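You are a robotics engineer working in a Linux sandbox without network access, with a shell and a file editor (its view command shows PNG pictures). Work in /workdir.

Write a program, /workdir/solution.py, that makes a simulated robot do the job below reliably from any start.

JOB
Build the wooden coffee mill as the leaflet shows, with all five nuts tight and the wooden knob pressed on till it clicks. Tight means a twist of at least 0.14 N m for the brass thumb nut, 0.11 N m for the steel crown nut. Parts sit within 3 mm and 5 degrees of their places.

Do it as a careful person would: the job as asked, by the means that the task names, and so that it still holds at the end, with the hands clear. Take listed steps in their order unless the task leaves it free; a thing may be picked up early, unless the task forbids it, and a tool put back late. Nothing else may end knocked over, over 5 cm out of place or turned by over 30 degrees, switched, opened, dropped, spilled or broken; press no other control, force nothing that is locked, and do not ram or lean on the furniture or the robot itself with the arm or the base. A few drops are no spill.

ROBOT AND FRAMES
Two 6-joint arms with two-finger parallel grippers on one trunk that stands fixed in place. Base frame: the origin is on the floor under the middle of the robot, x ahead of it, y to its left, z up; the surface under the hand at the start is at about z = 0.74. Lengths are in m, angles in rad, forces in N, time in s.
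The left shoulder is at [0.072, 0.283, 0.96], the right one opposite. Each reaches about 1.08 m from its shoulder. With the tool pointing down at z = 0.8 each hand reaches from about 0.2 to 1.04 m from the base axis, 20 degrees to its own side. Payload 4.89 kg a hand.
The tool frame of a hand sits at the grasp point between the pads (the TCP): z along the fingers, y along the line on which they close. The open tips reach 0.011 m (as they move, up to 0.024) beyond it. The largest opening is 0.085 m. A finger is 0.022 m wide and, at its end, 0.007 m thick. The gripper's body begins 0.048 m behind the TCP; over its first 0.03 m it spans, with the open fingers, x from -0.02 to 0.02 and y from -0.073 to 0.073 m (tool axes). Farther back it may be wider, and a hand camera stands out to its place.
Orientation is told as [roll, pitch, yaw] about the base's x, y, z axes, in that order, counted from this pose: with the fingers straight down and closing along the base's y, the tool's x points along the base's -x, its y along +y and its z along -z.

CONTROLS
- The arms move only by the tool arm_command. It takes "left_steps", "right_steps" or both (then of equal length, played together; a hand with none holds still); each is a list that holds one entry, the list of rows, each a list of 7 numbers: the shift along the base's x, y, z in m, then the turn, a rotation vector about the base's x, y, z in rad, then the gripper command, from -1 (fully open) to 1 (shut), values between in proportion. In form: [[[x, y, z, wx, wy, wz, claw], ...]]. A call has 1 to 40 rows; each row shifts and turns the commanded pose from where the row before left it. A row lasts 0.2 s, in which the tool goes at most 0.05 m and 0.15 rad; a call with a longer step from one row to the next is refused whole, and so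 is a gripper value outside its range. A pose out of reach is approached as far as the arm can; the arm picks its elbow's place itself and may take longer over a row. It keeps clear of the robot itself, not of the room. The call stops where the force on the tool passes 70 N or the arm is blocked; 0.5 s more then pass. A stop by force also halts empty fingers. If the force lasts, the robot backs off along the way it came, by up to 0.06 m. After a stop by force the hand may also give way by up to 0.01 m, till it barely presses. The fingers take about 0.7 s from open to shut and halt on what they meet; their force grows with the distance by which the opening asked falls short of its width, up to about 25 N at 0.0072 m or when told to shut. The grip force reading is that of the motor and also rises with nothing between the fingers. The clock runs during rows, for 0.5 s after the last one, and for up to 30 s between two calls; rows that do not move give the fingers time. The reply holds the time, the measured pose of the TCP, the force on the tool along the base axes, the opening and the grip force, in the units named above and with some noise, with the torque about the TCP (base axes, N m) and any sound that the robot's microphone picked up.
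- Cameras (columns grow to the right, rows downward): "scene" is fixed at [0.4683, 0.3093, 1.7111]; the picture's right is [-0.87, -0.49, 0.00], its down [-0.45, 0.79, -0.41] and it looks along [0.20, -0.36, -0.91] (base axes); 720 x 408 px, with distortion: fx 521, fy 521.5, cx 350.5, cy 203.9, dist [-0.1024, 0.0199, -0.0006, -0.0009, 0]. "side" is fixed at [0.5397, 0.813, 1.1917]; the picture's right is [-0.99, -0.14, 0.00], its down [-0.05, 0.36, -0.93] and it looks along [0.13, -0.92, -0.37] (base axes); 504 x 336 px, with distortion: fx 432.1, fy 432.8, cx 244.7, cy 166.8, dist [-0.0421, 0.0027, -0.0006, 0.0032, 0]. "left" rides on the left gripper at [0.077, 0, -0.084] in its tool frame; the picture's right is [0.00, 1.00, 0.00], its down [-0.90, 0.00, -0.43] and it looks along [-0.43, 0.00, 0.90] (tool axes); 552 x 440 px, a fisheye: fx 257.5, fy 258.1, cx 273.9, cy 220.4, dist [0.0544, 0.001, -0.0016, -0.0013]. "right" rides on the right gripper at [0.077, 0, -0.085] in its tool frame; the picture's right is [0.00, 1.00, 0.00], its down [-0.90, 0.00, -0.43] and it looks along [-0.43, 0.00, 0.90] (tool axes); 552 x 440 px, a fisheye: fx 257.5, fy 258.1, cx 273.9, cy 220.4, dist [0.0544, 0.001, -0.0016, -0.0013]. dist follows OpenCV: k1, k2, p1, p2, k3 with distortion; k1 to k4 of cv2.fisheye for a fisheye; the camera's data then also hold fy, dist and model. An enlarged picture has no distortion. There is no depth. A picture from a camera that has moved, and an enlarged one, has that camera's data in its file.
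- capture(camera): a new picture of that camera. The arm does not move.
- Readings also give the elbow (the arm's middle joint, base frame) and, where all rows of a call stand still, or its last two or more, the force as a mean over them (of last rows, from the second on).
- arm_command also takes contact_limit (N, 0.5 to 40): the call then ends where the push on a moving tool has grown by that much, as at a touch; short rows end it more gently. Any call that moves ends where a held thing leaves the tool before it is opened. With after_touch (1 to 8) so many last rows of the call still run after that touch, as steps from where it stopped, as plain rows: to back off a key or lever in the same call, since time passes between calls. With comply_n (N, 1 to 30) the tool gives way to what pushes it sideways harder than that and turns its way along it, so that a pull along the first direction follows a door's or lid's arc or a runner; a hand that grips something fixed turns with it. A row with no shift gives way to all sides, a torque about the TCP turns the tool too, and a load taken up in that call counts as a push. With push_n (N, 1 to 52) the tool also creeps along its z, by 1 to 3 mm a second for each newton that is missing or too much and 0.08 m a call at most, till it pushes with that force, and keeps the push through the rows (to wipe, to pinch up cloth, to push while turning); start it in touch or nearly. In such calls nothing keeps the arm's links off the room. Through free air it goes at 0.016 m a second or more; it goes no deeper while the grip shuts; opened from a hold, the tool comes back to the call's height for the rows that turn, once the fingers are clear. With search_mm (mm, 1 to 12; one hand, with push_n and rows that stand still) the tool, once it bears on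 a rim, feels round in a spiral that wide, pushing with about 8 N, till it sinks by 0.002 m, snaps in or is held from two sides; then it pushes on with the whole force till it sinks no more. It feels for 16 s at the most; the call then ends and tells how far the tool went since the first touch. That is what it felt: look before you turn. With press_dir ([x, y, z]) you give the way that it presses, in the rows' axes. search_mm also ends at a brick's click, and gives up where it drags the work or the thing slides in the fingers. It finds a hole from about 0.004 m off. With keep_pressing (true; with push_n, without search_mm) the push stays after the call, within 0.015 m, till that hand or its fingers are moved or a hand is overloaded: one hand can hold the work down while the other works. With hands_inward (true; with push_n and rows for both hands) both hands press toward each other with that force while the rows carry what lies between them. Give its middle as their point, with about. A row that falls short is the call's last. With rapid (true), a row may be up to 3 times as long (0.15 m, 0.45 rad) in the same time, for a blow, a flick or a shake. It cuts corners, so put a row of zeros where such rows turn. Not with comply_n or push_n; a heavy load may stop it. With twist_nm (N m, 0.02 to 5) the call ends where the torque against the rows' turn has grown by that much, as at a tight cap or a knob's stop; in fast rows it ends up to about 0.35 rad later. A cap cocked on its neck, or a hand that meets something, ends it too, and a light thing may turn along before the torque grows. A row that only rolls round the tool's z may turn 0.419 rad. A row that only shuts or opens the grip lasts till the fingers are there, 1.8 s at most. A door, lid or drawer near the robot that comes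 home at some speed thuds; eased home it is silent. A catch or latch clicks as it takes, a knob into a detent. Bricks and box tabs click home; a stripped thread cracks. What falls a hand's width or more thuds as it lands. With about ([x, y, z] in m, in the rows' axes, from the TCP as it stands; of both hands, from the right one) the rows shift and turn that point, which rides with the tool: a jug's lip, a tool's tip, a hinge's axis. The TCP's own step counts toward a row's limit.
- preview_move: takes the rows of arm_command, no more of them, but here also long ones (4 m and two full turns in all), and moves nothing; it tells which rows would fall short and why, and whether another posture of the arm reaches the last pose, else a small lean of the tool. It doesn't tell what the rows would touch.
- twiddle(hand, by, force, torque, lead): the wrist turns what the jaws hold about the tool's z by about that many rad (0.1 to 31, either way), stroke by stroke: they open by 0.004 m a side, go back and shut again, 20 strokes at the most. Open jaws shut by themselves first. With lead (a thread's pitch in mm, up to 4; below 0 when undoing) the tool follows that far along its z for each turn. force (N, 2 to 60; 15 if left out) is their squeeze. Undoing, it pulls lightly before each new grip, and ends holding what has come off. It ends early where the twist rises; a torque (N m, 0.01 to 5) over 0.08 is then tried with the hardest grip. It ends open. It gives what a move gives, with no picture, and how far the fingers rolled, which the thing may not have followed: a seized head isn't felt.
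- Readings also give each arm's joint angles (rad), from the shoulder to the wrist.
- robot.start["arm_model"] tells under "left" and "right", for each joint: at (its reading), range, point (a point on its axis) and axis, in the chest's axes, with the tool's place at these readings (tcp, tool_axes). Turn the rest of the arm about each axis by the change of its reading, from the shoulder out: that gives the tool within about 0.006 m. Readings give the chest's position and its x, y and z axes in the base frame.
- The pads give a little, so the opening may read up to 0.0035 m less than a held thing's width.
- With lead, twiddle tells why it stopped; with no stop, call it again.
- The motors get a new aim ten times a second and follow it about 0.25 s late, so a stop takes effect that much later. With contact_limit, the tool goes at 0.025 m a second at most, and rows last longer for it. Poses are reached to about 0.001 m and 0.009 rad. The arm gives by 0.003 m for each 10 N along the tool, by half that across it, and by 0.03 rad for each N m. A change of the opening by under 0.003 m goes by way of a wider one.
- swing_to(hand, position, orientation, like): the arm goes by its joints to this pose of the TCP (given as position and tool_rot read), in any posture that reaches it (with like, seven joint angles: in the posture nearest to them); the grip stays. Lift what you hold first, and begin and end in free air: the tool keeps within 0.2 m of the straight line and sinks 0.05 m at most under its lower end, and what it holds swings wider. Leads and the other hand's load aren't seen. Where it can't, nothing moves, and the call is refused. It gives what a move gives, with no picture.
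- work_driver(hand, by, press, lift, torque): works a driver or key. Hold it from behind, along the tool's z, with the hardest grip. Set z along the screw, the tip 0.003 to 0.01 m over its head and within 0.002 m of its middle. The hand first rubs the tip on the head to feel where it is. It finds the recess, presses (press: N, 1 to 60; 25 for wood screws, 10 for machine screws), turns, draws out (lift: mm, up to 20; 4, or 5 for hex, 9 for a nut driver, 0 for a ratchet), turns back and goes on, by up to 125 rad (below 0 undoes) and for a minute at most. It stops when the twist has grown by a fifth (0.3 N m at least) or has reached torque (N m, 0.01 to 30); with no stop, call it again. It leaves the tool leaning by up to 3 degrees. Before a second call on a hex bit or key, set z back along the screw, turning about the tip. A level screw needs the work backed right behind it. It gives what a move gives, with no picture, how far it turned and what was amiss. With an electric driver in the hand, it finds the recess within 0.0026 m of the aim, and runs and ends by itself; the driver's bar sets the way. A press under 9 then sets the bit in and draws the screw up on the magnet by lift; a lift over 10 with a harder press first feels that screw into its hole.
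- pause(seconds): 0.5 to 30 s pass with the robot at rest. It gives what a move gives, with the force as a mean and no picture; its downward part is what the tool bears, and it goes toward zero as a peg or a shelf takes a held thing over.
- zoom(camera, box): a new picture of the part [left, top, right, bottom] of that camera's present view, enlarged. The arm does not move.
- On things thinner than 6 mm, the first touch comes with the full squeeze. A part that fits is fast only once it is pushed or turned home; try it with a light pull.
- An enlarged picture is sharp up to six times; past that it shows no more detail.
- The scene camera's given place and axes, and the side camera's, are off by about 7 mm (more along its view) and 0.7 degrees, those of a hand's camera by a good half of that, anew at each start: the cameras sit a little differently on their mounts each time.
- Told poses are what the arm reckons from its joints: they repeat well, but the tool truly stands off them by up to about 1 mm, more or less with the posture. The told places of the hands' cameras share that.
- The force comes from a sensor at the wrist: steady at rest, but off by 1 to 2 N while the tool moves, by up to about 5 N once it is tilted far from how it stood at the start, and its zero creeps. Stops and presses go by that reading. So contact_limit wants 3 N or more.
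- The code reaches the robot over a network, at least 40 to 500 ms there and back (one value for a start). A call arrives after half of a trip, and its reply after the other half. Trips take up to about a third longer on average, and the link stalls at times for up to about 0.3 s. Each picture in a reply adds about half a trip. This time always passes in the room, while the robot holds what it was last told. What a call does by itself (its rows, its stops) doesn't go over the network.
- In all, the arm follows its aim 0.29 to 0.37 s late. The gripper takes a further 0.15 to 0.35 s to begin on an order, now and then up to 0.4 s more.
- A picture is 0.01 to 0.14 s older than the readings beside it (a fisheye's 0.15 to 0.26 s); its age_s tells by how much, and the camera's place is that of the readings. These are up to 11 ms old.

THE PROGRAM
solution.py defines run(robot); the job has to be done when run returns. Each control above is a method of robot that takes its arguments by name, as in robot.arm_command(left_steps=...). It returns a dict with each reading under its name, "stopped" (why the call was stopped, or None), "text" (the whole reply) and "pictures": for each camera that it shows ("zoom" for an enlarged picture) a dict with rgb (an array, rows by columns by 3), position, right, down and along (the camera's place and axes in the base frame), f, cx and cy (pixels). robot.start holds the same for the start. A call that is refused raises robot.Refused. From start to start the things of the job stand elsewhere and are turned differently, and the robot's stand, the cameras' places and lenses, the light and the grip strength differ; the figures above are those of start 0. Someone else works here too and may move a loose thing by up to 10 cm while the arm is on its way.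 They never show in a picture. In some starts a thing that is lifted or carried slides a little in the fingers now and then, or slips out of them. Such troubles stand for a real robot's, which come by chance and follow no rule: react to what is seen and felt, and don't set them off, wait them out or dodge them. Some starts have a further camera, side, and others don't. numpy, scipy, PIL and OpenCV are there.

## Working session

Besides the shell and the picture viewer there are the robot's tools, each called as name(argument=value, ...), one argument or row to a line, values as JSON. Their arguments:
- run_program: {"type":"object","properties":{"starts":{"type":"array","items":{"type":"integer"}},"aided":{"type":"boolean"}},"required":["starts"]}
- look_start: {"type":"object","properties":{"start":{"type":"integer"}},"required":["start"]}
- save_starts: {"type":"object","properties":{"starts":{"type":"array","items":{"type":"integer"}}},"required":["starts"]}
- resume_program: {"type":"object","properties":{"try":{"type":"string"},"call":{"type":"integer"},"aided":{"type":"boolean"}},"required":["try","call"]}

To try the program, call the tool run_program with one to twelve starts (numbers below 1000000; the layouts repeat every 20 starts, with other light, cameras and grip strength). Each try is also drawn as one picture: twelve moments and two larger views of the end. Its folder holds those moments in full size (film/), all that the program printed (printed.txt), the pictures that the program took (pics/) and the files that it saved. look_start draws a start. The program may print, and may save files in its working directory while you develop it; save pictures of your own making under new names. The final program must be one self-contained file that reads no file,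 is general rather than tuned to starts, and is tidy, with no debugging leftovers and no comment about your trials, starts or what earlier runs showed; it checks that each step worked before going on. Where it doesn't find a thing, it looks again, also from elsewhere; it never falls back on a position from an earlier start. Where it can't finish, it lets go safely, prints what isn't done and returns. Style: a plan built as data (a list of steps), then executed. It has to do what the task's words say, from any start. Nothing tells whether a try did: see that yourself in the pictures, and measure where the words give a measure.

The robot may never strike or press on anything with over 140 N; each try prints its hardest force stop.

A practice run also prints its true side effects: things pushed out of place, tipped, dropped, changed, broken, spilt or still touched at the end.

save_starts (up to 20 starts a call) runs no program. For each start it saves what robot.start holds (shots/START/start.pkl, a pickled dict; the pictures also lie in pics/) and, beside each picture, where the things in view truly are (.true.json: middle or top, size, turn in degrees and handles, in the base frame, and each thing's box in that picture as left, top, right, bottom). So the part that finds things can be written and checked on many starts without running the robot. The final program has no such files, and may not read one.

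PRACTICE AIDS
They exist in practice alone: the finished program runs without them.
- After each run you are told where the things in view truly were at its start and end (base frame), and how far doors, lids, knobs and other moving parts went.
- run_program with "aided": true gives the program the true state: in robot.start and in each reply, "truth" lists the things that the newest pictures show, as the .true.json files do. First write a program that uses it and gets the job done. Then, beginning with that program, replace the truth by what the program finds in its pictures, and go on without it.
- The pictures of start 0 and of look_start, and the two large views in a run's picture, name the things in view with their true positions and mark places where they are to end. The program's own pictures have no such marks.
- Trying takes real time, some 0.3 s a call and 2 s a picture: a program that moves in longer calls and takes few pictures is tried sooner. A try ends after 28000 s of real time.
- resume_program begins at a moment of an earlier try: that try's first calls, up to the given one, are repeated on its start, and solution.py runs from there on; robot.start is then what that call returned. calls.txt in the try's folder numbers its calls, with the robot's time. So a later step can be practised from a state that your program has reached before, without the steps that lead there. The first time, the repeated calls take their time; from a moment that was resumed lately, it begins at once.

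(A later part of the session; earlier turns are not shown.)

```bash
cd /workdir && cat dev/p7_plan.py dev/p0_head.py dev/p2_hand.py
```

```text
# ---------------------------------------------------------------- the plan

def seat_at(z, x=0.0, y=0.0, turn=0.0):
    return Pose.level((0.0, 0.0, z), turn) * Pose((x, y, 0.0))


def wall(turn):
    return Fitting(PANEL, Grip(0.006, 0.051, 0.02, 0.014), seat_at(0.014, y=-0.045, turn=turn), 0.069)


def thumb_nut(corner):
    seat = seat_at(0.1, STUD_SPAN, STUD_SPAN, corner * QUARTER)
    return [(f"put thumb nut {corner + 1} on its stud", Builder.mount,
             Fitting(NUT, Grip(0.022, 0.004, 0.034, 0.031), seat, 0.008, STUD, catches=True)),
            (f"tighten thumb nut {corner + 1}", Builder.tighten,
             Screwing(Grip(0.0225, 0.0045, 0.034, 0.031), NUT_ON_STUD, 0.094, 0.2))]


CROWN_SCREWING = Screwing(Grip(0.023, 0.002, 0.035, 0.032), CROWN_ON_SPINDLE, 0.175, 0.16, steadied=True)

PLAN = [
    ("look over the table", Builder.survey),
    ("calibrate the left camera", Builder.calibrate, "left"),
    ("calibrate the right camera", Builder.calibrate, "right"),
    ("find the parts", Builder.take_stock),
    ("find the frame's front", Builder.find_front),
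    ("put the drawer in", Builder.mount,
     Fitting(DRAWER, Grip(0.058, 0.022, 0.072, 0.068, ((0.0, 0.01, QUARTER), (0.0, 0.01, -QUARTER))),
             seat_at(0.014, y=-0.0135), 0.069)),
    ("put the right wall in", Builder.mount, wall(QUARTER)),
    ("put the back wall in", Builder.mount, wall(HALF)),
    ("put the left wall in", Builder.mount, wall(-QUARTER)),
    ("put the front rail in", Builder.mount,
     Fitting(RAIL, Grip(0.006, 0.0135, 0.02, 0.014), seat_at(0.058, y=-0.045), 0.025)),
    ("put the top plate on", Builder.mount,
     Fitting(PLATE, Grip(0.0435, 0.002, 0.058, 0.056, ((0.0, 0.0352, 0.0), (0.0, -0.0352, 0.0))),
             seat_at(0.084), 0.024)),
    *(step for corner in (0, 2, 1, 3) for step in thumb_nut(corner)),
    ("put the ring burr in", Builder.mount,
     Fitting(BURR, Grip(0.048, 0.017, 0.06, 0.058), seat_at(0.078), 0.016, PLATE_HOLE)),
    ("put the spindle in", Builder.mount,
     Fitting(SPINDLE, Grip(0.007, 0.0875, 0.02, 0.02), seat_at(0.076), 0.026, BURR_FLANGE, sideways=True)),
    ("put the hopper on", Builder.mount,
     Fitting(HOPPER, Grip(0.02, 0.03, 0.032, 0.03), seat_at(0.094), 0.091, SHAFT, centred=True)),
    ("put the spacer on", Builder.mount,
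     Fitting(SPACER, Grip(0.018, 0.002, 0.03, 0.026), seat_at(0.134), 0.051, SHAFT)),
    ("put the grind wheel on", Builder.mount,
     Fitting(WHEEL, Grip(0.04, 0.0015, 0.052, 0.048), seat_at(0.146), 0.039, SHAFT)),
    ("put the lock ring on", Builder.mount,
     Fitting(LOCK, Grip(0.026, 0.0015, 0.038, 0.034), seat_at(0.154), 0.031, SHAFT)),
    ("put the crank on", Builder.mount,
     Fitting(CRANK, Grip(0.02, 0.002, 0.032, 0.028, ((0.0, 0.0, 0.0), (0.0, 0.0, HALF))),
             seat_at(0.163), 0.022, SQUARE, sideways=True)),
    ("put the crown nut on", Builder.mount,
     Fitting(CROWN, Grip(0.0235, 0.0015, 0.035, 0.032), seat_at(0.181), 0.004, THREAD, catches=True)),
    ("tighten the crown nut", Builder.tighten, CROWN_SCREWING),
    ("press the knob on", Builder.mount,
     Fitting(KNOB, Grip(0.0255, 0.012, 0.038, 0.036), seat_at(0.002, CRANK_THROW), 0.024, PIN,
             on=CRANK, catches=True, clicks=True)),
    ("turn the crank to the side", Builder.turn_crank, CROWN_SCREWING),
    ("stand clear", Builder.stand_clear),
]
ATTEMPTS = 7


def perform(builder, title, action, *arguments):
    """Does a step. After a mishap the hands are freed, the table is looked over anew, and the step is begun again."""
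    for attempt in range(ATTEMPTS):
        try:
            if attempt:
                builder.free_hands()
                builder.survey()
            action(builder, *arguments)
            return True
        except (Mishap, builder.robot.Refused) as trouble:
            print(f"{title}: {trouble}")
    return False


def run(robot):
    builder = Builder(robot)
    for index, step in enumerate(PLAN):
        if not perform(builder, *step):
            perform(builder, "let go", Builder.free_hands)
            print("Not done:", "; ".join(title for title, *_ in PLAN[index:]))
            return
    print("The coffee mill is built.")
"""Builds the wooden coffee mill of the leaflet.

The hand cameras survey the table and are calibrated on a thumb nut. Each part is then looked at from close above,
gripped, carried over the mill, whose marks are measured by the same hand, and lowered into its seat by feel.
PLAN, at the end of the file, lists the steps; run works through them and tries a step again when it goes wrong.
"""
import functools
import itertools
import math
import operator
from dataclasses import dataclass

import cv2
import numpy as np
from scipy import fft
from scipy.optimize import least_squares
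from scipy.spatial.transform import Rotation

TABLE = 0.74
QUARTER, HALF, FULL = math.pi / 2, math.pi, 2 * math.pi
FIRST = operator.itemgetter(0)


class Mishap(Exception):
    """Something was not as the step expected it."""




# ---------------------------------------------------------------- the hands

STILL = np.zeros(6)
WIDEST = 0.085
LONGEST_STRETCH = 0.811
WIDEST_ROLL = 2.95
WRIST = (0.0, 0.0, 0.242)
JOINT_SHELL = np.vstack([ring(0.065, -0.02), ring(0.04, -0.06, 8)])


def fisheye_pixels(lens, local):
    """Where points, given in the camera's axes, lie in its plain picture."""
    radius = np.hypot(local[:, 0], local[:, 1]) + 1e-9
    angle = np.arctan2(radius, local[:, 2])
    bent = angle * (1 + sum(k * angle ** (2 * i + 2) for i, k in enumerate(lens["dist"])))
    return local[:, :2] * (bent / radius)[:, None] * (lens["f"], lens["fy"]) + (lens["cx"], lens["cy"])


def finger_length(opening):
    """How far the fingertips stand beyond the grasp point at an opening."""
    return 0.011 + 0.057 * (math.cos(math.asin(opening / 0.114 - 0.103)) - 0.7668)


@functools.lru_cache(maxsize=None)
def hand_shell(opening):
    """Points on the underside of the fingers, the palm and the camera."""
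    half, tips = opening / 2, -finger_length(opening)
    profile = [(0.011, half, 0.0), (0.011, half + 0.007, 0.0), (0.011, half + 0.013, 0.025),
               (0.018, half + 0.02, 0.038), (0.02, min(half + 0.033, 0.073), 0.046), (0.02, 0.06, 0.06),
               (0.02, 0.073, 0.075), (0.02, 0.0, 0.06)]
    fingers = [(x * wide, side * y, tips + z)
               for wide, y, z in profile for x in (-1, -0.33, 0.33, 1) for side in (-1, 1)]
    camera = [(x, y, 0.066) for x in np.linspace(-0.1, -0.03, 7) for y in np.linspace(-0.025, 0.025, 5)]
    return np.vstack([fingers, camera, ring(0.032, 0.08, 16), ring(0.044, 0.1, 24), ring(0.07, 0.17, 32)])


class Hand:
    """One arm with its gripper and camera. Its pose has x away from the camera, y along the grip and z up the wrist."""

    def __init__(self, robot, side):
        self.robot, self.side = robot, side
        self.sign = 1 if side == "left" else -1
        self.base = np.add(robot.start["chest position"], robot.start["arm_model"][side]["point"][0])
        self.home = Pose.level((0.45, self.sign * 0.46, 1.08))
        self.claw, self.load, self.shunned = -1.0, None, []
        self.read(robot.start)
        self.aim = self.pose
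        self.lens = robot.start["pictures"][side]
        self.told_mount = self.mount = self.pose.inverse() * camera_pose(self.lens)

    def read(self, reply):
        side = self.side
        self.reply = reply
        self.pose = Pose(reply[side + "_position"], Rotation.from_euler("xyz", reply[side + "_tool_rot"]).as_matrix())
        self.opening = reply[side + "_opening"]

    def heading(self, pose):
        """The direction of the plane in which the arm bends."""
        wrist = pose(WRIST) - self.base
        return math.atan2(wrist[1], wrist[0]) + self.sign * math.asin(0.1333 / max(flat(wrist), 0.14))

    def joints(self, pose):
        """The middles of the wrist's joints, from the hand to the end of the forearm."""
        across = rot_z(self.heading(pose))[:, 1]
        forward = np.cross(across, pose.R[:, 2])
        links = [pose(WRIST), -0.0997 * forward / np.linalg.norm(forward), self.sign * 0.1333 * across]
        return np.cumsum(links, axis=0)

    def stretch(self, pose):
        return np.linalg.norm(self.joints(pose)[2] - self.base)

    def body(self, pose, opening):
        """Points on the underside of the hand and the wrist."""
        return np.vstack([pose(hand_shell(round(opening, 3))), *(self.joints(pose)[:, None] + JOINT_SHELL)])

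    def roll(self, pose):
        """How far the wrist is turned out of the middle of its range."""
        return wrap(pose.yaw - self.heading(pose))

    def within_reach(self, pose):
        """The pose, drawn toward the shoulder at the same height as far as the arm needs it."""
        for _ in range(3):
            excess = self.stretch(pose) - LONGEST_STRETCH
            if excess <= 0:
                break
            outward = (pose.p - self.base) * (1, 1, 0)
            pose = pose.shifted(*(-1.05 * excess * outward / flat(outward)))
        return pose

    def camera_at(self, point, yaw=0.0, lean=0.0):
        """The hand's pose that brings its camera to a point."""
        return Pose.leaning(point, yaw, lean) * Pose(-self.mount.p)

    def between(self, start, end, shares):
        """Poses on the straight way from start to end. Turns about the vertical never pass the wrist's stop."""
        yaws = [self.heading(pose) + self.roll(pose) for pose in (start, end)]
        leans = [Rotation.from_matrix(rot_z(-pose.yaw) @ pose.R).as_rotvec() for pose in (start, end)]

        def mix(ends, share):
            return ends[0] + share * (ends[1] - ends[0])

        return [self.within_reach(Pose(mix((start.p, end.p), s), rot_z(mix(yaws, s)) @ rot_vec(mix(leans, s))))
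                for s in shares]

    def rows_through(self, poses, step):
        """Rows that ease from pose to pose and come to rest at each."""
        rows, here = [], self.aim
        for pose in poses:
            way = [here] + self.between(here, pose, np.linspace(0.125, 1.0, 8))
            legs = np.array([a.twist_to(b) for a, b in zip(way, way[1:])])
            shift, turn = (np.linalg.norm(part, axis=1).max() for part in (legs[:, :3], legs[:, 3:]))
            length = 8 * max(shift / step, turn / 0.14)
            if length < 0.005:
                continue
            weights = np.r_[0.5, np.ones(math.ceil(length) - 1), 0.5] if length > 0.6 else np.ones(1)
            way = [here] + self.between(here, pose, np.cumsum(weights) / weights.sum())
            rows += [a.twist_to(b) for a, b in zip(way, way[1:])] + [STILL]
            here = way[-1]
        return rows

    def reaches(self, pose):
        """Asks the robot whether the arm gets down to a pose. If it does not, the pose is shunned."""
        way = [self.aim]
        for goal in (self.aim.shifted(z=0.1), pose.shifted(z=0.2), pose):
            way += self.between(way[-1], goal, np.linspace(0.125, 1.0, 8))
        rows = [[*map(float, a.twist_to(b)), self.claw] for a, b in zip(way, way[1:])]
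        if "fall short" in self.robot.preview_move(**{self.side + "_steps": [rows]})["text"]:
            self.shunned.append(pose)
            return False
        return True

    def send(self, rows, **options):
        """Plays rows of [shift, turn] with the present claw. Gives the reason why they were stopped, if they were."""
        for first in range(0, len(rows), 40):
            part = [[float(value) for value in row] + [self.claw] for row in rows[first:first + 40]]
            self.read(self.robot.arm_command(**{self.side + "_steps": [part]}, **options))
            for row in part:
                self.aim = self.aim.nudged(np.array(row[:6]))
            stop = self.reply["stopped"] or ("out of reach" if "out of reach" in self.reply["text"] else None)
            if stop or "push_n" in options:
                self.aim = self.pose
                return stop
        return None

    def move(self, *poses, step=0.045):
        stop = self.send(self.rows_through(poses, step))
        if stop:
            raise Mishap(f"the {self.side} hand was stopped: {stop}")
        error = self.aim.twist_to(self.pose)
        self.aim = self.aim.nudged(error * (np.abs(error) > np.repeat((0.0011, 0.008), 3)))

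    def feel(self, shift, limit, step):
        """Goes straight by a shift until it is pushed back with limit (N). Tells whether it was stopped."""
        count = max(1, math.ceil(np.linalg.norm(shift) / step))
        return bool(self.send([np.r_[np.divide(shift, count), 0.0, 0.0, 0.0]] * count + [STILL], contact_limit=limit))

    def settle(self, goal, points, tolerance):
        """Works points that ride with the hand (in its axes) exactly over their places, against the joints' play."""
        self.move(goal)
        for attempt in range(8):
            misses = (goal(points) - self.pose(points)) * (1, 1, 0)
            if np.linalg.norm(misses, axis=1).max() < tolerance * (1 + 0.12 * attempt):
                break
            aim = self.aim.nudged(0.5 * np.r_[misses.mean(0), 0.0, 0.0, wrap(goal.yaw - self.pose.yaw)])
            detour = np.r_[rot_z(2.4 * attempt) @ (0.003, 0.0, 0.0), 0.0, 0.0, 0.012 * (-1) ** attempt]
            self.move(aim.nudged(detour), aim)

    def spin(self, angle, **options):
        """Rolls the wrist about the tool's own axis. Gives the angle that it went and whether the twist ended it."""
        before, count = self.roll(self.pose), max(1, math.ceil(abs(angle) / 0.41))
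        stop = self.send([np.r_[0.0, 0.0, 0.0, self.aim.R[:, 2] * angle / count]] * count + [STILL], **options)
        return self.roll(self.pose) - before, "torque" in (stop or "")

    def set_opening(self, opening):
        claw = float(np.clip(1 - 2 * opening / WIDEST, -1, 1))
        if abs(claw - self.claw) > 1e-6:
            self.claw = claw
            self.send([STILL])

    def weigh(self):
        """The downward force on the hand at rest."""
        self.send([STILL] * 5)
        return -self.reply.get(self.side + "_mean force", self.reply[self.side + "_contact_force"])[2]

    def holds(self, width):
        return width - 0.004 < self.opening < width + 0.0025

    def look(self, points):
        """An enlarged picture that holds the points."""
        uv = fisheye_pixels(self.lens, (self.pose * self.mount).inverse()(np.asarray(points, float)))
        rows, columns = self.lens["rgb"].shape[:2]
        low = np.clip(np.floor(uv.min(0)), 0, (columns - 25, rows - 25))
        high = np.clip(np.ceil(uv.max(0)), low + 24, (columns - 1, rows - 1))
        reply = self.robot.zoom(camera=self.side, box=[int(v) for v in (*low, *high)])
        return View(reply["pictures"]["zoom"], self.pose, self.mount)
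```

```bash
cd /workdir && ls runs | tail -40 | tr '\n' ' '; echo; grep -l -i "snap" runs/*/log.txt; for f in $(grep -l -i "snap" runs/*/log.txt); do echo == $f; grep -n -i -B4 -A1 "snap" $f | cut -c1-260 | tail -14; done; cat dev/dbg.py
```

```text
009_start2 009_start3 009_start4 009_start5 009_start6 009_start7 009_start9 010_start15 010_start16 010_start17 010_start18 010_start19 011_start0 012_start0 013_start0 014_start0 015_start0 016_start0 017_start0 018_start0 019_start0 020_start0 021_start29 022_start35 023_start22 024_start23 025_start32 026_start23 027_start23 028_start23 029_start23 030_start23 031_start23 032_start20 033_start24 034_start24 035_start24 036_start36 037_start21 038_start52 
runs/020_start0/log.txt
runs/024_start23/log.txt
runs/036_start36/log.txt
runs/038_start52/log.txt
== runs/020_start0/log.txt
2-      err [ 0.7  0.3  0.4  0.  -2.  -0. ]
3-   truth burr spindle [0.713, 0.008, 0.871] -88.0 1 [0.816, 0.926]
4-   truth copper bean hopper [0.712, 0.008, 0.854] 94.0 0 [0.834, 0.874]
5-   truth mill crank arm [0.71, 0.04, 0.914] 95.0 4 [0.898, 0.929]
6:#510 press t=881.0 (6.7s) arm_command left  p=[0.7064, 0.0726, 0.9411] r=[0.002, 0.0, 0.002] F=[-0.73, 1.75, 3.8] T=[-0.33, -0.09, 0.0] w=0.0255 g=24.2  heard: snap
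7-      err [ 0.6 -0.1  1.  -5.  -2.   0. ]
== runs/024_start23/log.txt
1220-#636 s28 t=1654.3 (2.1s) arm_command right  p=[0.5705, -0.0183, 0.9679] r=[0.002, 0.002, 0.47] F=[0.3, 0.4, 0.8] T=[-0.05, 0.03, 0.0] w=0.0253 g=27.2  
1221-      err [ 0.   0.2 -0.5  0.9  2.7 -0.2]
1222-#637 s28 t=1658.6 (9.9s) arm_command right {'contact_limit': 4} p=[0.571, -0.0183, 0.9415] r=[0.002, 0.002, 0.47] F=[0.4, 0.6, 1.7] T=[0.0, 0.04, 0.0] w=0.0253 g=28.2 STOP stopped in row 17 (right hand): touch 
1223-      err [0. 0. 0. 0. 0. 0.]
1224:#638 s28 t=1660.5 (7.5s) arm_command right {'contact_limit': 6} p=[0.5713, -0.0177, 0.9405] r=[-0.002, 0.004, 0.469] F=[0.2, 0.0, 3.4] T=[-0.17, -0.06, 0.0] w=0.0255 g=27.9 STOP stopped in row 4 (right hand): touch heard: snap
1225-      err [0. 0. 0. 0. 0. 0.]
== runs/036_start36/log.txt
1797-#896 s28 t=2134.5 (1.8s) arm_command right  p=[0.7139, -0.0135, 0.9684] r=[0.0, 0.0, 0.299] F=[1.0, -0.2, 0.6] T=[0.05, 0.1, -0.01] w=0.0259 g=19.5  
1798-      err [ 0.1 -0.2  0.1  0.   0.  -1.2]
1799-#897 s28 t=2136.4 (2.6s) arm_command right  p=[0.7139, -0.0135, 0.9685] r=[0.0, 0.0, 0.299] F=[0.91, -0.17, 0.51] T=[0.05, 0.08, -0.01] w=0.0259 g=19.4  
1800-      err [ 0.1 -0.2  0.2  0.   0.  -1.2]
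1801:#898 s28 t=2140.8 (12.0s) arm_command right {'contact_limit': 4} p=[0.7141, -0.0129, 0.9405] r=[0.003, -0.002, 0.299] F=[0.9, 0.3, 2.3] T=[0.15, 0.08, -0.03] w=0.0259 g=19.7 STOP stopped in row 18 (right hand): touch heard: snap
1802-      err [0. 0. 0. 0. 0. 0.]
== runs/038_start52/log.txt
1466-#720 s28 t=1567.9 (9.6s) arm_command left {'contact_limit': 4} p=[0.6593, 0.049, 0.9398] r=[0.0, 0.002, -0.248] F=[0.6, -0.6, 1.4] T=[0.0, 0.03, -0.03] w=0.0255 g=25.4 STOP stopped in row 18 (left hand): touch 
1467-      err [0. 0. 0. 0. 0. 0.]
1468-#721 s28 t=1569.4 (5.3s) arm_command left {'contact_limit': 6} p=[0.6599, 0.0494, 0.9377] r=[0.0, 0.0, -0.248] F=[0.6, 0.5, 5.9] T=[0.0, 0.09, -0.03] w=0.0255 g=26.0  
1469-      err [ 0.6  0.4  2.2 -0.5 -1.9 -0. ]
1470:#722 s28 t=1575.8 (23.7s) arm_command left {'push_n': 6, 'search_mm': 3, 'press_dir': [0.0, 0.0, -1.0]} p=[0.6584, 0.0464, 0.9392] r=[0.002, -0.005, -0.255] F=[0.71, 1.01, 6.74] T=[-0.07, 0.12, -0.06] w=0.0255 g=25.6 STOP stopped in row 2 (left hand): it 
1471-      err [0. 0. 0. 0. 0. 0.]


import pickle as _pk, io as _io, os as _os, time as _time
np.set_printoptions(precision=4,suppress=True,linewidth=170)
_look=Hand.look; TAG=['']; CALLS=[0]
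def _look2(self,*a,**k):
    v=_look(self,*a,**k)
    _pk.dump(dict(side=self.side,tag=TAG[0],hp=v.hand_pose.p,hR=v.hand_pose.R,mp=self.mount.p,mR=self.mount.R,f=v.f,cx=v.centre[0],cy=v.centre[1],
        jpg=cv2.imencode('.png',v.rgb)[1],t=self.reply['time'],opening=self.opening),open(f'v{CALLS[0]:04d}.pkl','wb'))
    return v
Hand.look=_look2
_send=Hand.send
def _send2(self,rows,**k):
    r=_send(self,rows,**k)
    e=np.r_[self.pose.p-self.aim.p,Rotation.from_matrix(self.pose.R@self.aim.R.T).as_rotvec()]*1000
    LOG.write(f'      err {e.round(1)}\n')
    return r
Hand.send=_send2
class Spy:
    """Counts and logs the calls."""
    def __init__(s,robot): s._r=robot; s.start=robot.start; s.Refused=robot.Refused; s.truth=robot.start.get('truth')
    def __getattr__(s,name):
        f=getattr(s._r,name)
        def g(**k):
            t0=_time.time(); r=f(**k); CALLS[0]+=1
            if r.get('truth'): s.truth=r['truth']
            side='left' if 'left_steps' in k else 'right' if 'right_steps' in k else k.get('hand')
            if name=='preview_move': note('preview',r['text'][:150])
            elif side:
                o={a:b for a,b in k.items() if 'steps' not in a and a!='hand'}
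                extra=[l for l in r['text'].split('\n') if l.strip() and l not in str(r['stopped']) and not l.startswith(('left_','right_','time','chest','left j','right j','truth'))]
                F=r.get(side+'_mean force',r[side+'_contact_force'])
                LOG.write(f"#{CALLS[0]} {TAG[0]} t={r['time']} ({_time.time()-t0:.1f}s) {name} {side} {o or ''} p={r[side+'_position']} r={r[side+'_tool_rot']} F={F} T={r[side+'_torque']} w={r[side+'_opening']} g={r[side+'_grasp_force']} {'STOP '+str(r['stopped']).replace('the force on the tool changed by as much as was asked','touch').replace("; the commanded pose now lies on the row's line, as far along as the tool got",'') if r['stopped'] else ''} {' | '.join(extra)}\n"); LOG.flush()
            return r
        return g
class _Log:
    f=None
    def write(s,t):
        s.f=s.f or open('log.txt','w'); s.f.write(t)
    def flush(s): s.f.flush()
LOG=_Log()
def note(*a):
    t=' '.join(str(x) for x in a); LOG.write('   '+t+'\n'); LOG.flush()
def save_state(state,robot,name):
    class P(_pk.Pickler):
        def persistent_id(s,o):
            if o is robot: return ('robot',)
            if isinstance(o,type) and globals().get(o.__name__) is o: return ('g',o.__name__)
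            if isinstance(o,Kind):
                names=[k for k,v in globals().items() if v is o]
                return ('g',names[0] if names else 'FLAT_PANEL')
    P(open(f'state_{CALLS[0]:04d}_{name}.pkl','wb')).dump((state,CALLS[0]))
def load_state(robot,path):
    class U(_pk.Unpickler):
        def persistent_load(s,i): return robot if i[0]=='robot' else globals()[i[1]]
    state,CALLS[0]=U(open(path,'rb')).load()
    return state

def _who(k): return k.name+'*'*(k.part is not k)
_locate=locate
def locate(view,kind,guess,reach,turn=0.0):
    s,p=_locate(view,kind,guess,reach,turn)
    note(f'locate {_who(kind)} v{CALLS[0]} score {s:.2f} at {p.p[:2]} yaw {math.degrees(p.yaw):.1f} moved {((p.p-guess.p)*1000)[:2].round(1)} {math.degrees(wrap(p.yaw-guess.yaw)):.1f}')
    return s,p
_mb=Builder.measure_board
def _mb2(self,hand,t,yaw):
    g=t.pose; k=t.kind; t0=_time.time(); r=_mb(self,hand,t,yaw); m=getattr(t.kind,'middle',Pose())
    note(f'board {_who(k)} base {bool(t.base)} v{CALLS[0]} likeness {r:.2f} from {g.p.round(3)} {math.degrees(g.yaw):.0f} to {t.pose.p.round(4)} {math.degrees(t.pose.yaw):.0f} {type(t.kind).__name__} z {m.p[2]:.3f} n {m.R[:,2].round(2)} {_time.time()-t0:.0f}s'); return r
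Builder.measure_board=_mb2
_choose=Builder.choose
def _choose2(self,t,grip,*a):
    c=_choose(self,t,grip,*a); hand,grip,hold,pose,seat=c; seat=seat or pose
    note(f'choose {_who(t.kind)} {hand.side} w {grip.width} lean {math.acos(min(1,hold.R[2,2])):.2f} crowd {crowding(self.bench.reliefs((t,t.base)),hand.body(pose*hold,grip.opening)):.1f} rolls {hand.roll(pose*hold):.2f} {hand.roll(seat*hold):.2f} seat {seat.p.round(3)} {(seat*hold).R[:,2].round(2)}')
    return c
Builder.choose=_choose2
_lower=Builder.lower
def _lower2(self,hand,f,mouth,seat,groping):
    r=_lower(self,hand,f,mouth,seat,groping); e=((hand.pose*hand.load.upright).p-seat.p)*1000
    note(f'LOWER {f.kind.name} {r} off {e.round(1)}'); SUM.append(f'{f.kind.name.split()[-1]}:{hand.side[0]}{e[2]:.1f}'+('' if r else '!'))
    return r
Builder.lower=_lower2
_cand=Bench.candidates
def _cand2(self,views,kind,*a):
    r=_cand(self,views,kind,*a); CANDS[kind]=[p for s,p in r]
    note(f'cand {_who(kind)}',' '.join(f'{s:.2f}({p.p[0]:.3f},{p.p[1]:.3f},{math.degrees(p.yaw):.0f})' for s,p in r[:6 if kind is NUT else 3]))
    return r
Bench.candidates=_cand2
SUM=[]
_track=track
def track(v,o):
    p,s=_track(v,o); note(f'track v{CALLS[0]} {s:.2f}',(Pose().twist_to(p)[[0,2,4]]*(1000,1000,57.3)).round(1)); return p,s
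_follow=Builder.follow_load
def _follow2(self,hand):
    h=hand.load.held; _follow(self,hand)
    if hand.load.held is not h: print('SLIDE',hand.load.thing.kind.name,CALLS[0],(h.twist_to(hand.load.held)*np.repeat((1000,57.3),3)).round(1))
Builder.follow_load=_follow2
_sd=Builder.spin_down
def _sd2(self,hand,nut,grip):
    _sd(self,hand,nut,grip); note(f'screwed {nut.screwed:.1f}'); SUM.append(f'({nut.screwed:.1f})')
Builder.spin_down=_sd2
_lc=label_contrast
def label_contrast(v,s):
    r=_lc(v,s); note(f'label {r:.3f}'); return r
CANDS={}
def decoys(b):
    seen=[t.pose.p for t in b.bench.loose]; TAG[0]='decoy'
    for K in (KNOB,CROWN,LOCK,SPACER,WHEEL,BURR,NUT):
        for p in CANDS[K][:6 if K is NUT else 3]:
            if min(flat(p.p-q) for q in seen)<0.025 or p.p[0]>0.9 or p.p[1]>0: continue
            seen.append(p.p); h=b.hands[1]; b.engage(h)
            b.hover(h,p.p+UP*0.02,LOOKING_HEIGHT,h.pose.yaw,ANY_TURN); h.look(padded(p.p+UP*0.015,0.04)); note('decoy',K.name,p.p)
def run(robot):
    robot=Spy(robot); t0=_time.time(); ROBOT.append(robot); CAMS.extend(robot.start.get('pictures',{}))
    if CFG.get('state'):
        builder,first=load_state(robot,CFG['state']); _pk.dump(0,open('resumed','wb'))
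        for hand in builder.hands: hand.read(robot.start)
        if not hasattr(builder,'trail'): builder.trail=np.array([h.home.p for h in builder.hands])
        if 'before' in CFG: first=CFG['before'](builder,first)
    else: builder,first=Builder(robot),0
    global ATTEMPTS
    ATTEMPTS=CFG.get('attempts',ATTEMPTS)
    for index,step in enumerate(PLAN):
        if index<first or any(w in step[0] for w in CFG.get('skip',())): continue
        if index>=CFG.get('last',99): break
        TAG[0]=f's{index}'; note('=====',index,step[0],f'real {_time.time()-t0:.0f}', _time.strftime('%H:%M:%S'))
        views=builder.views
        if index>3: builder.views=[]
        if index>0 and (index>3 or CFG.get('last',99)<6): save_state((builder,index),robot,f's{index}')
        builder.views=views
        if not perform(builder,*step):
            print('FAILED',index,step[0]); break
        if step[1] is Builder.calibrate:
            h=[h for h in builder.hands if h.side==step[2]][0]; note('mount',h.told_mount.twist_to(h.mount)*1000)
        if step[1] is Builder.find_front: note('front',builder.bench.mill.pose.p,math.degrees(builder.bench.mill.pose.yaw))
        if step[1] is Builder.take_stock and CFG.get('decoys'): decoys(builder)
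    if 'after' in CFG: CFG['after'](builder)
    print(' '.join(SUM)); print(f'real {_time.time()-t0:.0f} s, calls {CALLS[0]}, sim {builder.hands[0].reply["time"]}',_time.strftime('%H:%M:%S'))
_print=print
def print(*a):
    _print(*a); note('PRINT',*a)
    if ROBOT and ':' in str(a[0]) and str(a[0])[:4] in ('put ','tigh','pres','turn'):
        for cam in ('scene','side'):
            if cam in CAMS: cv2.imwrite(f'mishap_{CALLS[0]:04d}_{cam}.png',ROBOT[0].capture(camera=cam)['pictures'][cam]['rgb'][:,:,::-1])
ROBOT=[]; CAMS=['scene']
```

```bash
cd /workdir && grep -n " s28 " runs/038_start52/log.txt | tail -22 | cut -c1-330; sed -n 1440,1476p runs/038_start52/log.txt | grep -v "^#" | cut -c1-200
```

```text
1424:#696 s28 t=1529.7 (1.4s) arm_command left {'contact_limit': 4} p=[0.4641, 0.0849, 0.7755] r=[0.003, 0.002, -0.523] F=[0.5, -0.2, 0.9] T=[0.04, 0.07, 0.01] w=0.0381 g=0.1  
1426:#697 s28 t=1531.0 (1.0s) arm_command left  p=[0.4641, 0.0849, 0.7755] r=[0.003, 0.002, -0.523] F=[0.62, -0.24, 0.86] T=[0.05, 0.07, 0.01] w=0.0255 g=25.7  
1429:#699 s28 t=1533.0 (1.7s) arm_command left  p=[0.4641, 0.0848, 0.8004] r=[0.003, 0.002, -0.523] F=[0.6, -0.4, -0.1] T=[0.1, 0.08, -0.03] w=0.0255 g=25.8  
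1431:#700 s28 t=1537.4 (4.2s) arm_command left  p=[0.7303, 0.0317, 0.9713] r=[0.003, 0.007, -0.262] F=[0.8, -0.3, 0.4] T=[0.07, 0.09, 0.0] w=0.0255 g=25.9  
1436:#704 s28 t=1540.2 (2.8s) arm_command left  p=[0.6586, 0.0495, 0.9768] r=[0.002, 0.005, -0.246] F=[0.9, -0.3, 0.4] T=[0.07, 0.13, -0.03] w=0.0255 g=25.8  
1438:#705 s28 t=1541.3 (1.3s) arm_command left  p=[0.6587, 0.0495, 0.9671] r=[0.002, 0.005, -0.246] F=[0.6, -0.2, 0.6] T=[0.05, 0.07, -0.03] w=0.0255 g=25.2  
1440:#706 s28 t=1543.0 (1.8s) arm_command left  p=[0.6587, 0.0495, 0.9672] r=[0.002, 0.005, -0.246] F=[0.71, -0.27, 0.72] T=[0.06, 0.12, -0.02] w=0.0255 g=25.5  
1442:#707 s28 t=1547.1 (10.2s) arm_command left {'contact_limit': 4} p=[0.659, 0.0491, 0.9397] r=[0.0, 0.005, -0.246] F=[0.6, -1.1, 1.4] T=[0.03, 0.07, -0.02] w=0.0255 g=25.7 STOP stopped in row 18 (left hand): touch 
1444:#708 s28 t=1548.7 (6.0s) arm_command left {'contact_limit': 6} p=[0.6591, 0.0493, 0.9389] r=[0.0, 0.005, -0.246] F=[0.9, -0.4, 2.7] T=[0.0, 0.09, 0.0] w=0.0255 g=25.9 STOP stopped in row 4 (left hand): touch 
1446:#709 s28 t=1550.8 (6.6s) arm_command left {'contact_limit': 3} p=[0.6592, 0.0492, 0.949] r=[0.002, 0.005, -0.246] F=[0.8, -0.3, 0.0] T=[0.09, 0.1, -0.04] w=0.0255 g=26.0  
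1448:#710 s28 t=1552.5 (5.0s) arm_command left  p=[0.6592, 0.0492, 0.9489] r=[0.002, 0.005, -0.246] F=[0.72, -0.24, 0.18] T=[0.07, 0.04, -0.03] w=0.0255 g=25.5  
1451:#711 s28 t=1554.2 (2.8s) arm_command left  p=[0.6591, 0.049, 0.9737] r=[0.002, 0.005, -0.246] F=[0.9, -0.5, 0.6] T=[0.08, 0.12, -0.03] w=0.0255 g=25.9  
1453:#712 s28 t=1556.6 (2.4s) arm_command left  p=[0.7297, 0.0342, 0.9706] r=[0.004, -0.002, -0.246] F=[0.8, -0.3, 0.7] T=[0.1, 0.12, -0.04] w=0.0255 g=25.6  
1458:#716 s28 t=1559.4 (2.7s) arm_command left  p=[0.6594, 0.0496, 0.9764] r=[0.002, 0.002, -0.248] F=[0.7, -0.1, 0.7] T=[0.04, 0.11, 0.0] w=0.0255 g=25.9  
1460:#717 s28 t=1560.5 (1.2s) arm_command left  p=[0.6594, 0.0495, 0.9678] r=[0.002, 0.002, -0.248] F=[0.6, -0.2, 0.5] T=[0.07, 0.08, 0.0] w=0.0255 g=26.1  
1462:#718 s28 t=1562.0 (1.6s) arm_command left  p=[0.6593, 0.0495, 0.9678] r=[0.002, 0.002, -0.248] F=[1.0, -0.4, 0.7] T=[0.08, 0.13, -0.03] w=0.0255 g=25.1  
1464:#719 s28 t=1563.8 (2.4s) arm_command left  p=[0.6593, 0.0495, 0.9678] r=[0.002, 0.002, -0.248] F=[1.03, -0.35, 0.63] T=[0.09, 0.15, -0.02] w=0.0255 g=25.9  
1466:#720 s28 t=1567.9 (9.6s) arm_command left {'contact_limit': 4} p=[0.6593, 0.049, 0.9398] r=[0.0, 0.002, -0.248] F=[0.6, -0.6, 1.4] T=[0.0, 0.03, -0.03] w=0.0255 g=25.4 STOP stopped in row 18 (left hand): touch 
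1468:#721 s28 t=1569.4 (5.3s) arm_command left {'contact_limit': 6} p=[0.6599, 0.0494, 0.9377] r=[0.0, 0.0, -0.248] F=[0.6, 0.5, 5.9] T=[0.0, 0.09, -0.03] w=0.0255 g=26.0  
1470:#722 s28 t=1575.8 (23.7s) arm_command left {'push_n': 6, 'search_mm': 3, 'press_dir': [0.0, 0.0, -1.0]} p=[0.6584, 0.0464, 0.9392] r=[0.002, -0.005, -0.255] F=[0.71, 1.01, 6.74] T=[-0.07, 0.12, -0.06] w=0.0255 g=25.6 STOP stopped in row 2 (left hand): it sank and bears again, or is held from two sides; the commanded pose is
1473:#723 s28 t=1577.1 (2.3s) arm_command left  p=[0.6592, 0.0465, 0.9377] r=[0.009, -0.005, -0.255] F=[0.39, -0.02, 1.58] T=[-0.02, 0.12, -0.02] w=0.0364 g=0.0  
1475:#724 s28 t=1578.8 (1.2s) arm_command left  p=[0.6592, 0.0464, 0.968] r=[0.009, -0.005, -0.255] F=[1.1, -0.3, 0.3] T=[0.08, 0.13, -0.04] w=0.0364 g=0.1  
      err [-0.1  0.1 -0.3  2.7  2.4  0.7]
      err [0. 0. 0. 0. 0. 0.]
      err [0. 0. 0. 0. 0. 0.]
      err [ 0.1 -0.1 -0.9  1.9 -0.5 -0. ]
      err [ 0.1 -0.1 -1.   1.9 -0.5 -0. ]
   LOWER knob False off [ 0.3 -0.1  8.4]
      err [ 0.  -0.3 -0.8  1.9 -0.5 -0. ]
      err [ 0.2 -0.3 -0.9  3.4 -2.9  0.7]
   locate mill v713 score 0.45 at [ 0.6611 -0.0191] yaw -99.7 moved [ 0.2 -0. ] 0.0
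   locate crank's pin v714 score 0.57 at [0.6598 0.0495] yaw -14.1 moved [0.2 0.3] 0.0
   track v715 0.74 [ 0.   1.9 -1.2]
      err [ 0.3 -0.1 -1.1  1.9 -0.5 -2.1]
      err [ 0.3 -0.2  0.3  1.9 -0.5 -2.1]
      err [ 0.4 -0.3  0.3  1.9 -0.5 -3.1]
      err [ 0.4 -0.3  0.3  1.9 -0.5 -3.1]
      err [0. 0. 0. 0. 0. 0.]
      err [ 0.6  0.4  2.2 -0.5 -1.9 -0. ]
      err [0. 0. 0. 0. 0. 0.]
   LOWER knob True off [-0.4 -3.3 -1.3]
      err [ 0.8  0.1 -1.5  6.8 -1.8  0. ]
      err [ 0.8  0.  -1.2  6.8 -1.8  0. ]
```

```bash
cd /workdir && sed -n 1470p runs/038_start52/log.txt; cat dev/p3_parts.py; grep -n -i "tip\|knob" runs/020_start0/printed.txt | head
```

```text
#722 s28 t=1575.8 (23.7s) arm_command left {'push_n': 6, 'search_mm': 3, 'press_dir': [0.0, 0.0, -1.0]} p=[0.6584, 0.0464, 0.9392] r=[0.002, -0.005, -0.255] F=[0.71, 1.01, 6.74] T=[-0.07, 0.12, -0.06] w=0.0255 g=25.6 STOP stopped in row 2 (left hand): it sank and bears again, or is held from two sides; the commanded pose is now the measured one the left tool went since the first touch: [-0.0016, -0.003, 0.0016] | heard: snap


# ---------------------------------------------------------------- what things look like

class Kind:
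    """A kind of part or mark: its level edges, over an origin in its underside, and the turn after which they repeat.

    A part that lies on the table also has points on its upper skin, with their range of tint. fine holds the edges for
    an exact fit where those differ, calm the points of a plain face, and bulk those that stand out beyond the edges.
    From a gap beyond its edges on, the table shows.
    """

    def __init__(self, name, outline, period=0.0, skin=None, tints=None, fine=None, calm=None, bulk=(),
                 least_score=0.55, distance=0.13, gap=None):
        self.name, self.outline, self.period, self.tints, self.calm = name, outline, period, tints, calm
        self.skin = None if skin is None else np.array(skin, float)
        self.least_score = least_score
        self.fine = outline if fine is None else fine
        self.radius = np.hypot(*outline.points[:, :2].T).max()
        self.height = outline.points[:, 2].max()
        self.distance, self.gap = max(distance, 2.4 * self.radius), gap or 0.005 + 0.08 * self.radius
        body = np.vstack([outline.points[:, :2], np.reshape(bulk, (-1, 2))])
        self.foot = np.c_[body, np.zeros(len(body))]
        self.part, self.upright, self.raised, self.board = self, Pose(), None, None

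    @property
    def fallen(self):
        return self.part is not self

    def surroundings(self):
        """Points just outside the part, at the height of its skin."""
        ways = ring(1.0, 0.0)
        rim = self.outline.points[(self.outline.points @ ways.T).argmax(0)]
        rim = np.vstack([rim, (rim + np.roll(rim, 1, 0)) / 2])
        return (rim + np.vstack([ways, ways]) * self.gap) * (1, 1, 0) + (0, 0, self.skin[0, 2])

    def alike(self, pose):
        """The poses in which the part looks and fits the same; a choice of them where it is round."""
        return [pose.turned(angle) for angle in np.arange(0.0, FULL - 1e-6, self.period or FULL / 24)]

    def right_way_round(self, view, pose):
        return pose


class Fallen(Kind):
    """A part that has fallen over toward -x.

    righted is the kind that it is to be again, and upright the pose of that kind's axes. If it can be left so, it
    settles from a tilt of slack, and raised is its pose when it is held at that tilt.
    """

    def __init__(self, righted, upright, slack, edges, period, skin, tints, calm=None):
        levels = np.c_[edges.points[:, :2], np.round(edges.points[:, 2] / 0.006) * 0.006]
        super().__init__(righted.name, Outline(levels, edges.tangents), period, skin, tints, edges, calm,
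                         least_score=0.45)
        self.part, self.righted, self.upright = righted.part, righted, upright
        if slack is not None:
            self.raised = Pose.leaning((0.0, 0.0, 0.0), 0.0, slack) * upright.inverse()

    def alike(self, pose):
        return [pose]


class FlatBoard(Fallen):
    """A board on its face. Its lower edge is bevelled."""

    def __init__(self, part):
        half = part.height / 2
        face = np.array([(x * (half - 0.006), y * 0.032, 0.006) for x in (-1, 0, 1) for y in np.linspace(-1, 1, 7)])
        upright = Pose.leaning((half, 0.0, 0.003), 0.0, QUARTER).turned(QUARTER)
        super().__init__(part, upright, None, rectangle(half, 0.0382, 0.006), HALF, face, WOOD, face)
        self.bevel = mirrored(path(0.006, (half - 0.0016, 0.0), (half - 0.0016, 0.035), spacing=0.004)
                              + line((half - 0.0016, 0.0382, 0.0055), (half, 0.0367, 0.005), 0.0002), x=(1,))
        self.board, self.middle, self.top_rim = self, Pose(), path(0.0, (-half, -0.0382), (-half, 0.0382))
        self.slopes = [TiltedBoard(self, Pose.leaning((0.0, 0.0, half * math.sin(slope)), 0.0, -slope), FULL)
                       for slope in np.linspace(0.0, 1.4, 3 + round(half / 0.006))]

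    def right_way_round(self, view, pose):
        return max((pose, pose.turned(HALF)),
                   key=lambda way: view.nearest_edges(self.bevel.placed(way), 0.0004)[2].mean())


class TiltedBoard(Fallen):
    """A board that lies on something, and is to be laid flat or, if it is steep, stood up.

    middle is its pose beside that of a flat board.
    """

    def __init__(self, board, middle, period=0.0):
        steep = middle.R[2, 2] < 0.75
        self.edges = board.fine + board.top_rim if steep else board.fine
        face = middle(board.skin * (0.6, 1.0, 1.0))
        face[:, 2] = face[:, 2].mean()
        super().__init__(board.part if steep else board, middle * board.upright if steep else middle, 0.0,
                         self.edges.placed(middle), period, face, WOOD, face)
        self.board, self.middle, self.least_score = board, middle, 0.27


class Rolled(Fallen):
    """A turned part with a profile of (height, radius), which lies on two of those rims."""

    def __init__(self, part, profile, rests, slack, tints):
        (z0, r0), (z1, r1) = (profile[index] for index in rests)
        tilt, length = math.atan2(r1 - r0, z1 - z0), profile[-1][0]
        foot = (length / 2 * math.cos(tilt), 0.0, r0 * math.cos(tilt) - z0 * math.sin(tilt))
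        upright = Pose.leaning(foot, 0.0, QUARTER - tilt)
        flanks = joined(line((0.0, a[1], a[0]), (0.0, b[1], b[0]), 0.001)
                        for a, b in zip(profile, profile[1:]) if b[0] > a[0])
        rims = joined(circle(r, z, count=round(r * 4000)) for z, r in {profile[0], profile[-1], (z0, r0), (z1, r1)})
        edges = (mirrored(flanks, x=(1,)) + rims.only(rims.points[:, 0] > 0)).placed(upright)
        axis = upright(np.outer(np.linspace(0.2, 0.8, 7) * length, UP))
        super().__init__(part, upright, slack, edges, FULL, np.c_[axis[:, :2], np.full(7, axis[:, 2].mean())], tints)
        self.least_score = 0.55


GREY, WOOD, COPPER, BRASS = (0.03, 0.45), (0.25, 1.1), (0.3, 2.0), (0.45, 2.0)
STUD_SPAN, CRANK_THROW, CUP, RACK_TOP = 0.046, 0.065, (0.068, 0.05), TABLE + 0.016

FRAME = Kind("frame",
             mirrored(path(0.014, (0.0565, 0.0), (0.0565, 0.034)) + path(0.014, (0.0, 0.0565), (0.034, 0.0565))
                      + joined(path(0.02, (x, 0.0), (x, 0.033), spacing=0.002) for x in (0.03, 0.034))
                      + path(0.083, (0.035, 0.053), (0.053, 0.053), (0.053, 0.035), spacing=0.001)
                      + circle(0.003, 0.107, STUD_SPAN, STUD_SPAN, 30)),
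             HALF, np.vstack([ring(0.02, 0.014), ring(0.05, 0.014)]), WOOD,
             bulk=ring(0.08, 0.0, 8)[1::2, :2], least_score=0.25,
             calm=mirrored(joined(path(0.014, (x, 0.0), (x, 0.033), spacing=0.003)
                                  for x in (0.005, 0.012, 0.02))).points)
DRAWER = Kind("drawer",
              mirrored(path(0.042, (0.0, -0.0345), (0.034, -0.0345), (0.034, -0.029), (0.0, -0.029))
                       + path(0.038, (0.029, -0.029), (0.029, 0.0535), (0.0, 0.0535))
                       + path(0.038, (0.025, -0.029), (0.025, 0.0495), (0.0, 0.0495)), y=(1,)),
              FULL, [(x, y, 0.038) for x in (-0.026, 0.0, 0.026) for y in (-0.02, 0.0, 0.02, 0.04)], WOOD,
              bulk=[(-0.008, -0.0535), (0.008, -0.0535)])
RACK = Kind("rack",
            mirrored(path(0.016, (0.0, 0.068), (0.048, 0.068), (0.048, 0.058))
                     + path(0.016, (0.048, 0.05), (0.048, 0.022)) + path(0.016, (0.048, 0.014), (0.048, 0.0)))
            + circle(0.016, 0.022, *CUP, count=120),
            FULL, [(x, y, 0.016) for x in (-0.044, 0.044) for y in (-0.036, 0.0, 0.036)]
            + [(CUP[0], CUP[1] - 0.013, 0.022)] * 3, WOOD)
PANEL, RAIL = (Kind(name,
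                    rectangle(0.0382, 0.003, z, 0.002)
                    + mirrored(path(z, (0.0382, 0.0), (0.0382, 0.003), spacing=0.0003)),
                    HALF, line((-0.036, 0.0, z), (0.036, 0.0, z), 0.008).points, WOOD, least_score=0.52, distance=0.22,
                    calm=mirrored(path(z, (0.03, 0.0), (0.037, 0.0), spacing=0.0005), y=(1,)).points)
               for name, z in (("wall panel", 0.069), ("front rail", 0.025)))
PLATE = Kind("top plate",
             rectangle(0.057, 0.057, 0.01, 0.003) + circle(0.0174, 0.01, count=60)
             + mirrored(circle(0.0035, 0.01, STUD_SPAN, STUD_SPAN, 16)), QUARTER, ring(0.035, 0.01), WOOD)
NUT = Kind("thumb nut", circle(0.0108, 0.013) + circle(0.0032, 0.013), 0.0, ring(0.007, 0.013), BRASS)
BURR = Kind("ring burr", circle(0.024, 0.024) + circle(0.015, 0.024), 0.0, ring(0.0195, 0.024), GREY, least_score=0.62)
SPINDLE_TIP = circle(0.002, 0.109) + circle(0.003, 0.108) + circle(0.0049, 0.0865, count=36)
SPINDLE = Kind("spindle", SPINDLE_TIP, QUARTER, fine=SPINDLE_TIP + rectangle(0.0033, 0.0033, 0.097, 0.0005),
               calm=ring(0.0015, 0.109), bulk=ring(0.0105, 0.0)[:, :2], least_score=0.2)
HOPPER = Kind("hopper",
              circle(0.038, 0.038) + circle(0.0358, 0.038) + circle(0.0055, 0.04)
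              + mirrored(path(0.038, (0.011, 0.005), (0.033, 0.005), spacing=0.001)),
              HALF, ring(0.033, 0.038)[[1, 2, 3, 4, 5, 7, 8, 9, 10, 11]], COPPER)
SPACER = Kind("spacer", circle(0.009, 0.012) + circle(0.0057, 0.012), 0.0, ring(0.0076, 0.012), GREY, least_score=0.62)
WHEEL = Kind("grind wheel", circle(0.0195, 0.008) + circle(0.0056, 0.008), 0.0, ring(0.012, 0.008), BRASS)
LOCK = Kind("lock ring", circle(0.013, 0.008) + circle(0.0056, 0.008), 0.0, ring(0.0095, 0.008), GREY)
CRANK = Kind("crank",
             rectangle(0.01, 0.01, 0.012, 0.001) + rectangle(0.0039, 0.0039, 0.012, 0.001)
             + path(0.006, (0.012, 0.006), (0.072, 0.006), (0.072, -0.006), (0.012, -0.006))
             + circle(0.0024, 0.026, CRANK_THROW, 0.0, 16),
             FULL, [(x, 0.0, 0.006) for x in np.linspace(0.02, 0.05, 7)] + list(ring(0.007, 0.012, 4)), GREY)
CROWN = Kind("crown nut", circle(0.0122, 0.008, count=36) + circle(0.0092, 0.012), 0.0, ring(0.004, 0.015), GREY)
KNOB = Kind("knob", circle(0.0128, 0.026) + circle(0.009, 0.032, count=20), 0.0, ring(0.0105, 0.028, 16),
            (0.35, 0.75), calm=ring(0.003, 0.032, 24), least_score=0.42, gap=0.0037)

LOOSE_KINDS = (RACK, PLATE, DRAWER, HOPPER, BURR, CRANK, WHEEL, NUT, SPACER, LOCK, CROWN, KNOB)
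IN_THE_RACK = {RAIL: [(0.0, -0.054, 0.006)],
               PANEL: [(0.0, y, 0.006) for y in (-0.018, 0.018, 0.054)],
               SPINDLE: [(*CUP, 0.011)]}

FLAT_PANEL, FLAT_RAIL = FlatBoard(PANEL), FlatBoard(RAIL)
LYING_NUT = Rolled(NUT, [(0.0, 0.007), (0.004, 0.007), (0.004, 0.011), (0.013, 0.011)], (2, 3), 0.4, BRASS)
LYING_SPINDLE = Rolled(SPINDLE,
                       [(0.0, 0.002), (0.005, 0.003), (0.005, 0.0105), (0.008, 0.0105), (0.023, 0.005), (0.0865, 0.005),
                        (0.0865, 0.004), (0.0975, 0.004), (0.0975, 0.003), (0.109, 0.003)], (3, 5), None, GREY)
LYING_SPACER = Rolled(SPACER, [(0.0, 0.009), (0.012, 0.009)], (0, 1), 0.55, GREY)
LYING_KNOB = Rolled(KNOB, [(0.0, 0.0085), (0.008, 0.0095), (0.018, 0.0128), (0.027, 0.0128), (0.032, 0.009)],
                    (0, 2), 0.12, WOOD)


def two_posts():
    """The grooved tops of the two posts at the frame's -x side, and their studs as seen from between them."""
    groove = path(0.083, (0.047, 0.053), (0.035, 0.053), (0.035, 0.0485), (0.039, 0.0485), (0.039, 0.0418),
                  (0.035, 0.0418), (0.035, 0.035), spacing=0.0007)
    other_groove = Outline(groove.points[:, [1, 0, 2]], groove.tangents[:, [1, 0, 2]])
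    tops = groove + other_groove + circle(0.002, 0.108, STUD_SPAN, STUD_SPAN)
    flanks = joined(line((x, STUD_SPAN, 0.085), (x, STUD_SPAN, 0.106), 0.001)
                    for x in (STUD_SPAN - 0.003, STUD_SPAN + 0.003))
    return Kind("posts", mirrored(tops, x=(-1,)), FULL, fine=mirrored(tops + flanks, x=(-1,)))


POSTS = two_posts()
OPEN_MILL = Kind("mill", FRAME.outline.only(FRAME.outline.points[:, 2] != 0.02), QUARTER)
DECK = rectangle(0.057, 0.057, 0.094, 0.002)
COVERED_MILL = Kind("mill",
                    DECK + mirrored(circle(0.0108, 0.107, STUD_SPAN, STUD_SPAN, 30)) + circle(0.0174, 0.094, count=60)
                    + circle(0.024, 0.102, count=60) + circle(0.038, 0.132),
                    QUARTER, mirrored(path(0.094, (0.052, 0.0), (0.052, 0.03))).points, WOOD)
STUD = Kind("stud", circle(0.002, 0.108) + circle(0.003, 0.107), calm=ring(0.0015, 0.108))
PLATE_HOLE = Kind("hole in the plate", circle(0.0174, 0.084))
BURR_FLANGE = Kind("burr's flange", circle(0.024, 0.102))
SHAFT = Kind("spindle's tip", SPINDLE.outline.placed(Pose((0.0, 0.0, 0.076))), calm=ring(0.0015, 0.185))
RIDGES = mirrored(path(0.097, (0.0023, 0.0023), (0.0034, 0.0034), spacing=0.0002))
SQUARE = Kind("spindle's square", (SPINDLE.fine + RIDGES).placed(Pose((0.0, 0.0, 0.076))), QUARTER, calm=SHAFT.calm)
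THREAD = Kind("spindle's thread", circle(0.002, 0.185) + circle(0.003, 0.184), calm=SHAFT.calm)
PIN = Kind("crank's pin", circle(0.0024, 0.186), calm=ring(0.0019, 0.186))
NUT_ON_STUD = Kind("nut on its stud", circle(0.0108, 0.111) + circle(0.0032, 0.111))
CROWN_ON_SPINDLE = Kind("crown nut on the spindle", CROWN.outline.placed(Pose((0.0, 0.0, 0.18))))
CRANK_ARM = Kind("crank's arm", mirrored(path(0.006, (0.018, 0.0063), (0.068, 0.0063), spacing=0.001), x=(1,)), FULL)
```

```bash
cd /workdir && for r in 024_start23 032_start20 033_start24 036_start36 038_start52; do echo == $r; grep -n "LOWER\|SLIDE" runs/$r/log.txt | cut -c1-110 | grep -i "nut\|SLIDE"; done
```

```text
== 024_start23
405:   LOWER thumb nut True off [ 0.4  0.2 -0.1]
518:   LOWER thumb nut True off [-0.1  0.1  0. ]
623:   LOWER thumb nut True off [-0.  -0.   0.1]
730:   LOWER thumb nut True off [ 0.2 -0.3 -0.3]
1089:   LOWER crown nut True off [-0.5 -0.4 -0.1]
== 032_start20
344:   PRINT SLIDE front rail 166 [ 0.9  0.1 -1.3  0.  -1.3  0. ]
441:   LOWER thumb nut True off [0.  0.1 0.1]
562:   LOWER thumb nut True off [ 0.4 -0.1 -0. ]
683:   LOWER thumb nut True off [ 0.1 -0.2 -0.1]
798:   LOWER thumb nut True off [0.3 0.3 0. ]
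1189:   PRINT SLIDE crown nut 578 [ 0.2 -0.   2.6  0.  -0.4  0. ]
1206:   LOWER crown nut False off [0.  0.2 2.5]
1226:   LOWER crown nut False off [-0.5  0.9  2.6]
1248:   LOWER crown nut True off [-0.4  0.3  2.1]
== 033_start24
== 036_start36
594:   LOWER thumb nut True off [-0.1  0.1 -0.2]
729:   LOWER thumb nut True off [0.3 0.6 0. ]
864:   LOWER thumb nut True off [-0.4  0.3 -0.1]
1000:   LOWER thumb nut True off [-0.1 -0.3 -0.1]
1170:   PRINT SLIDE spindle 575 [-0.2  0.2 -9.8  0.   0.1  0. ]
1261:   PRINT SLIDE spindle 625 [ -1.2   0.  -12.    0.    0.6   0. ]
1651:   LOWER crown nut True off [-0.1 -0.2 -0. ]
== 038_start52
473:   LOWER thumb nut True off [ 0.4  0.1 -0.2]
602:   LOWER thumb nut True off [-0.2  0.2  1.3]
713:   PRINT SLIDE thumb nut 348 [ 0.4 -0.5 -1.5  0.  -0.8  0. ]
732:   LOWER thumb nut False off [ 0.1 -0.1 18.7]
758:   LOWER thumb nut True off [ 4.2 -0.1 -0.4]
877:   LOWER thumb nut True off [-0.5 -0.4  0.1]
1287:   LOWER crown nut True off [-0.  0.  0.]
```

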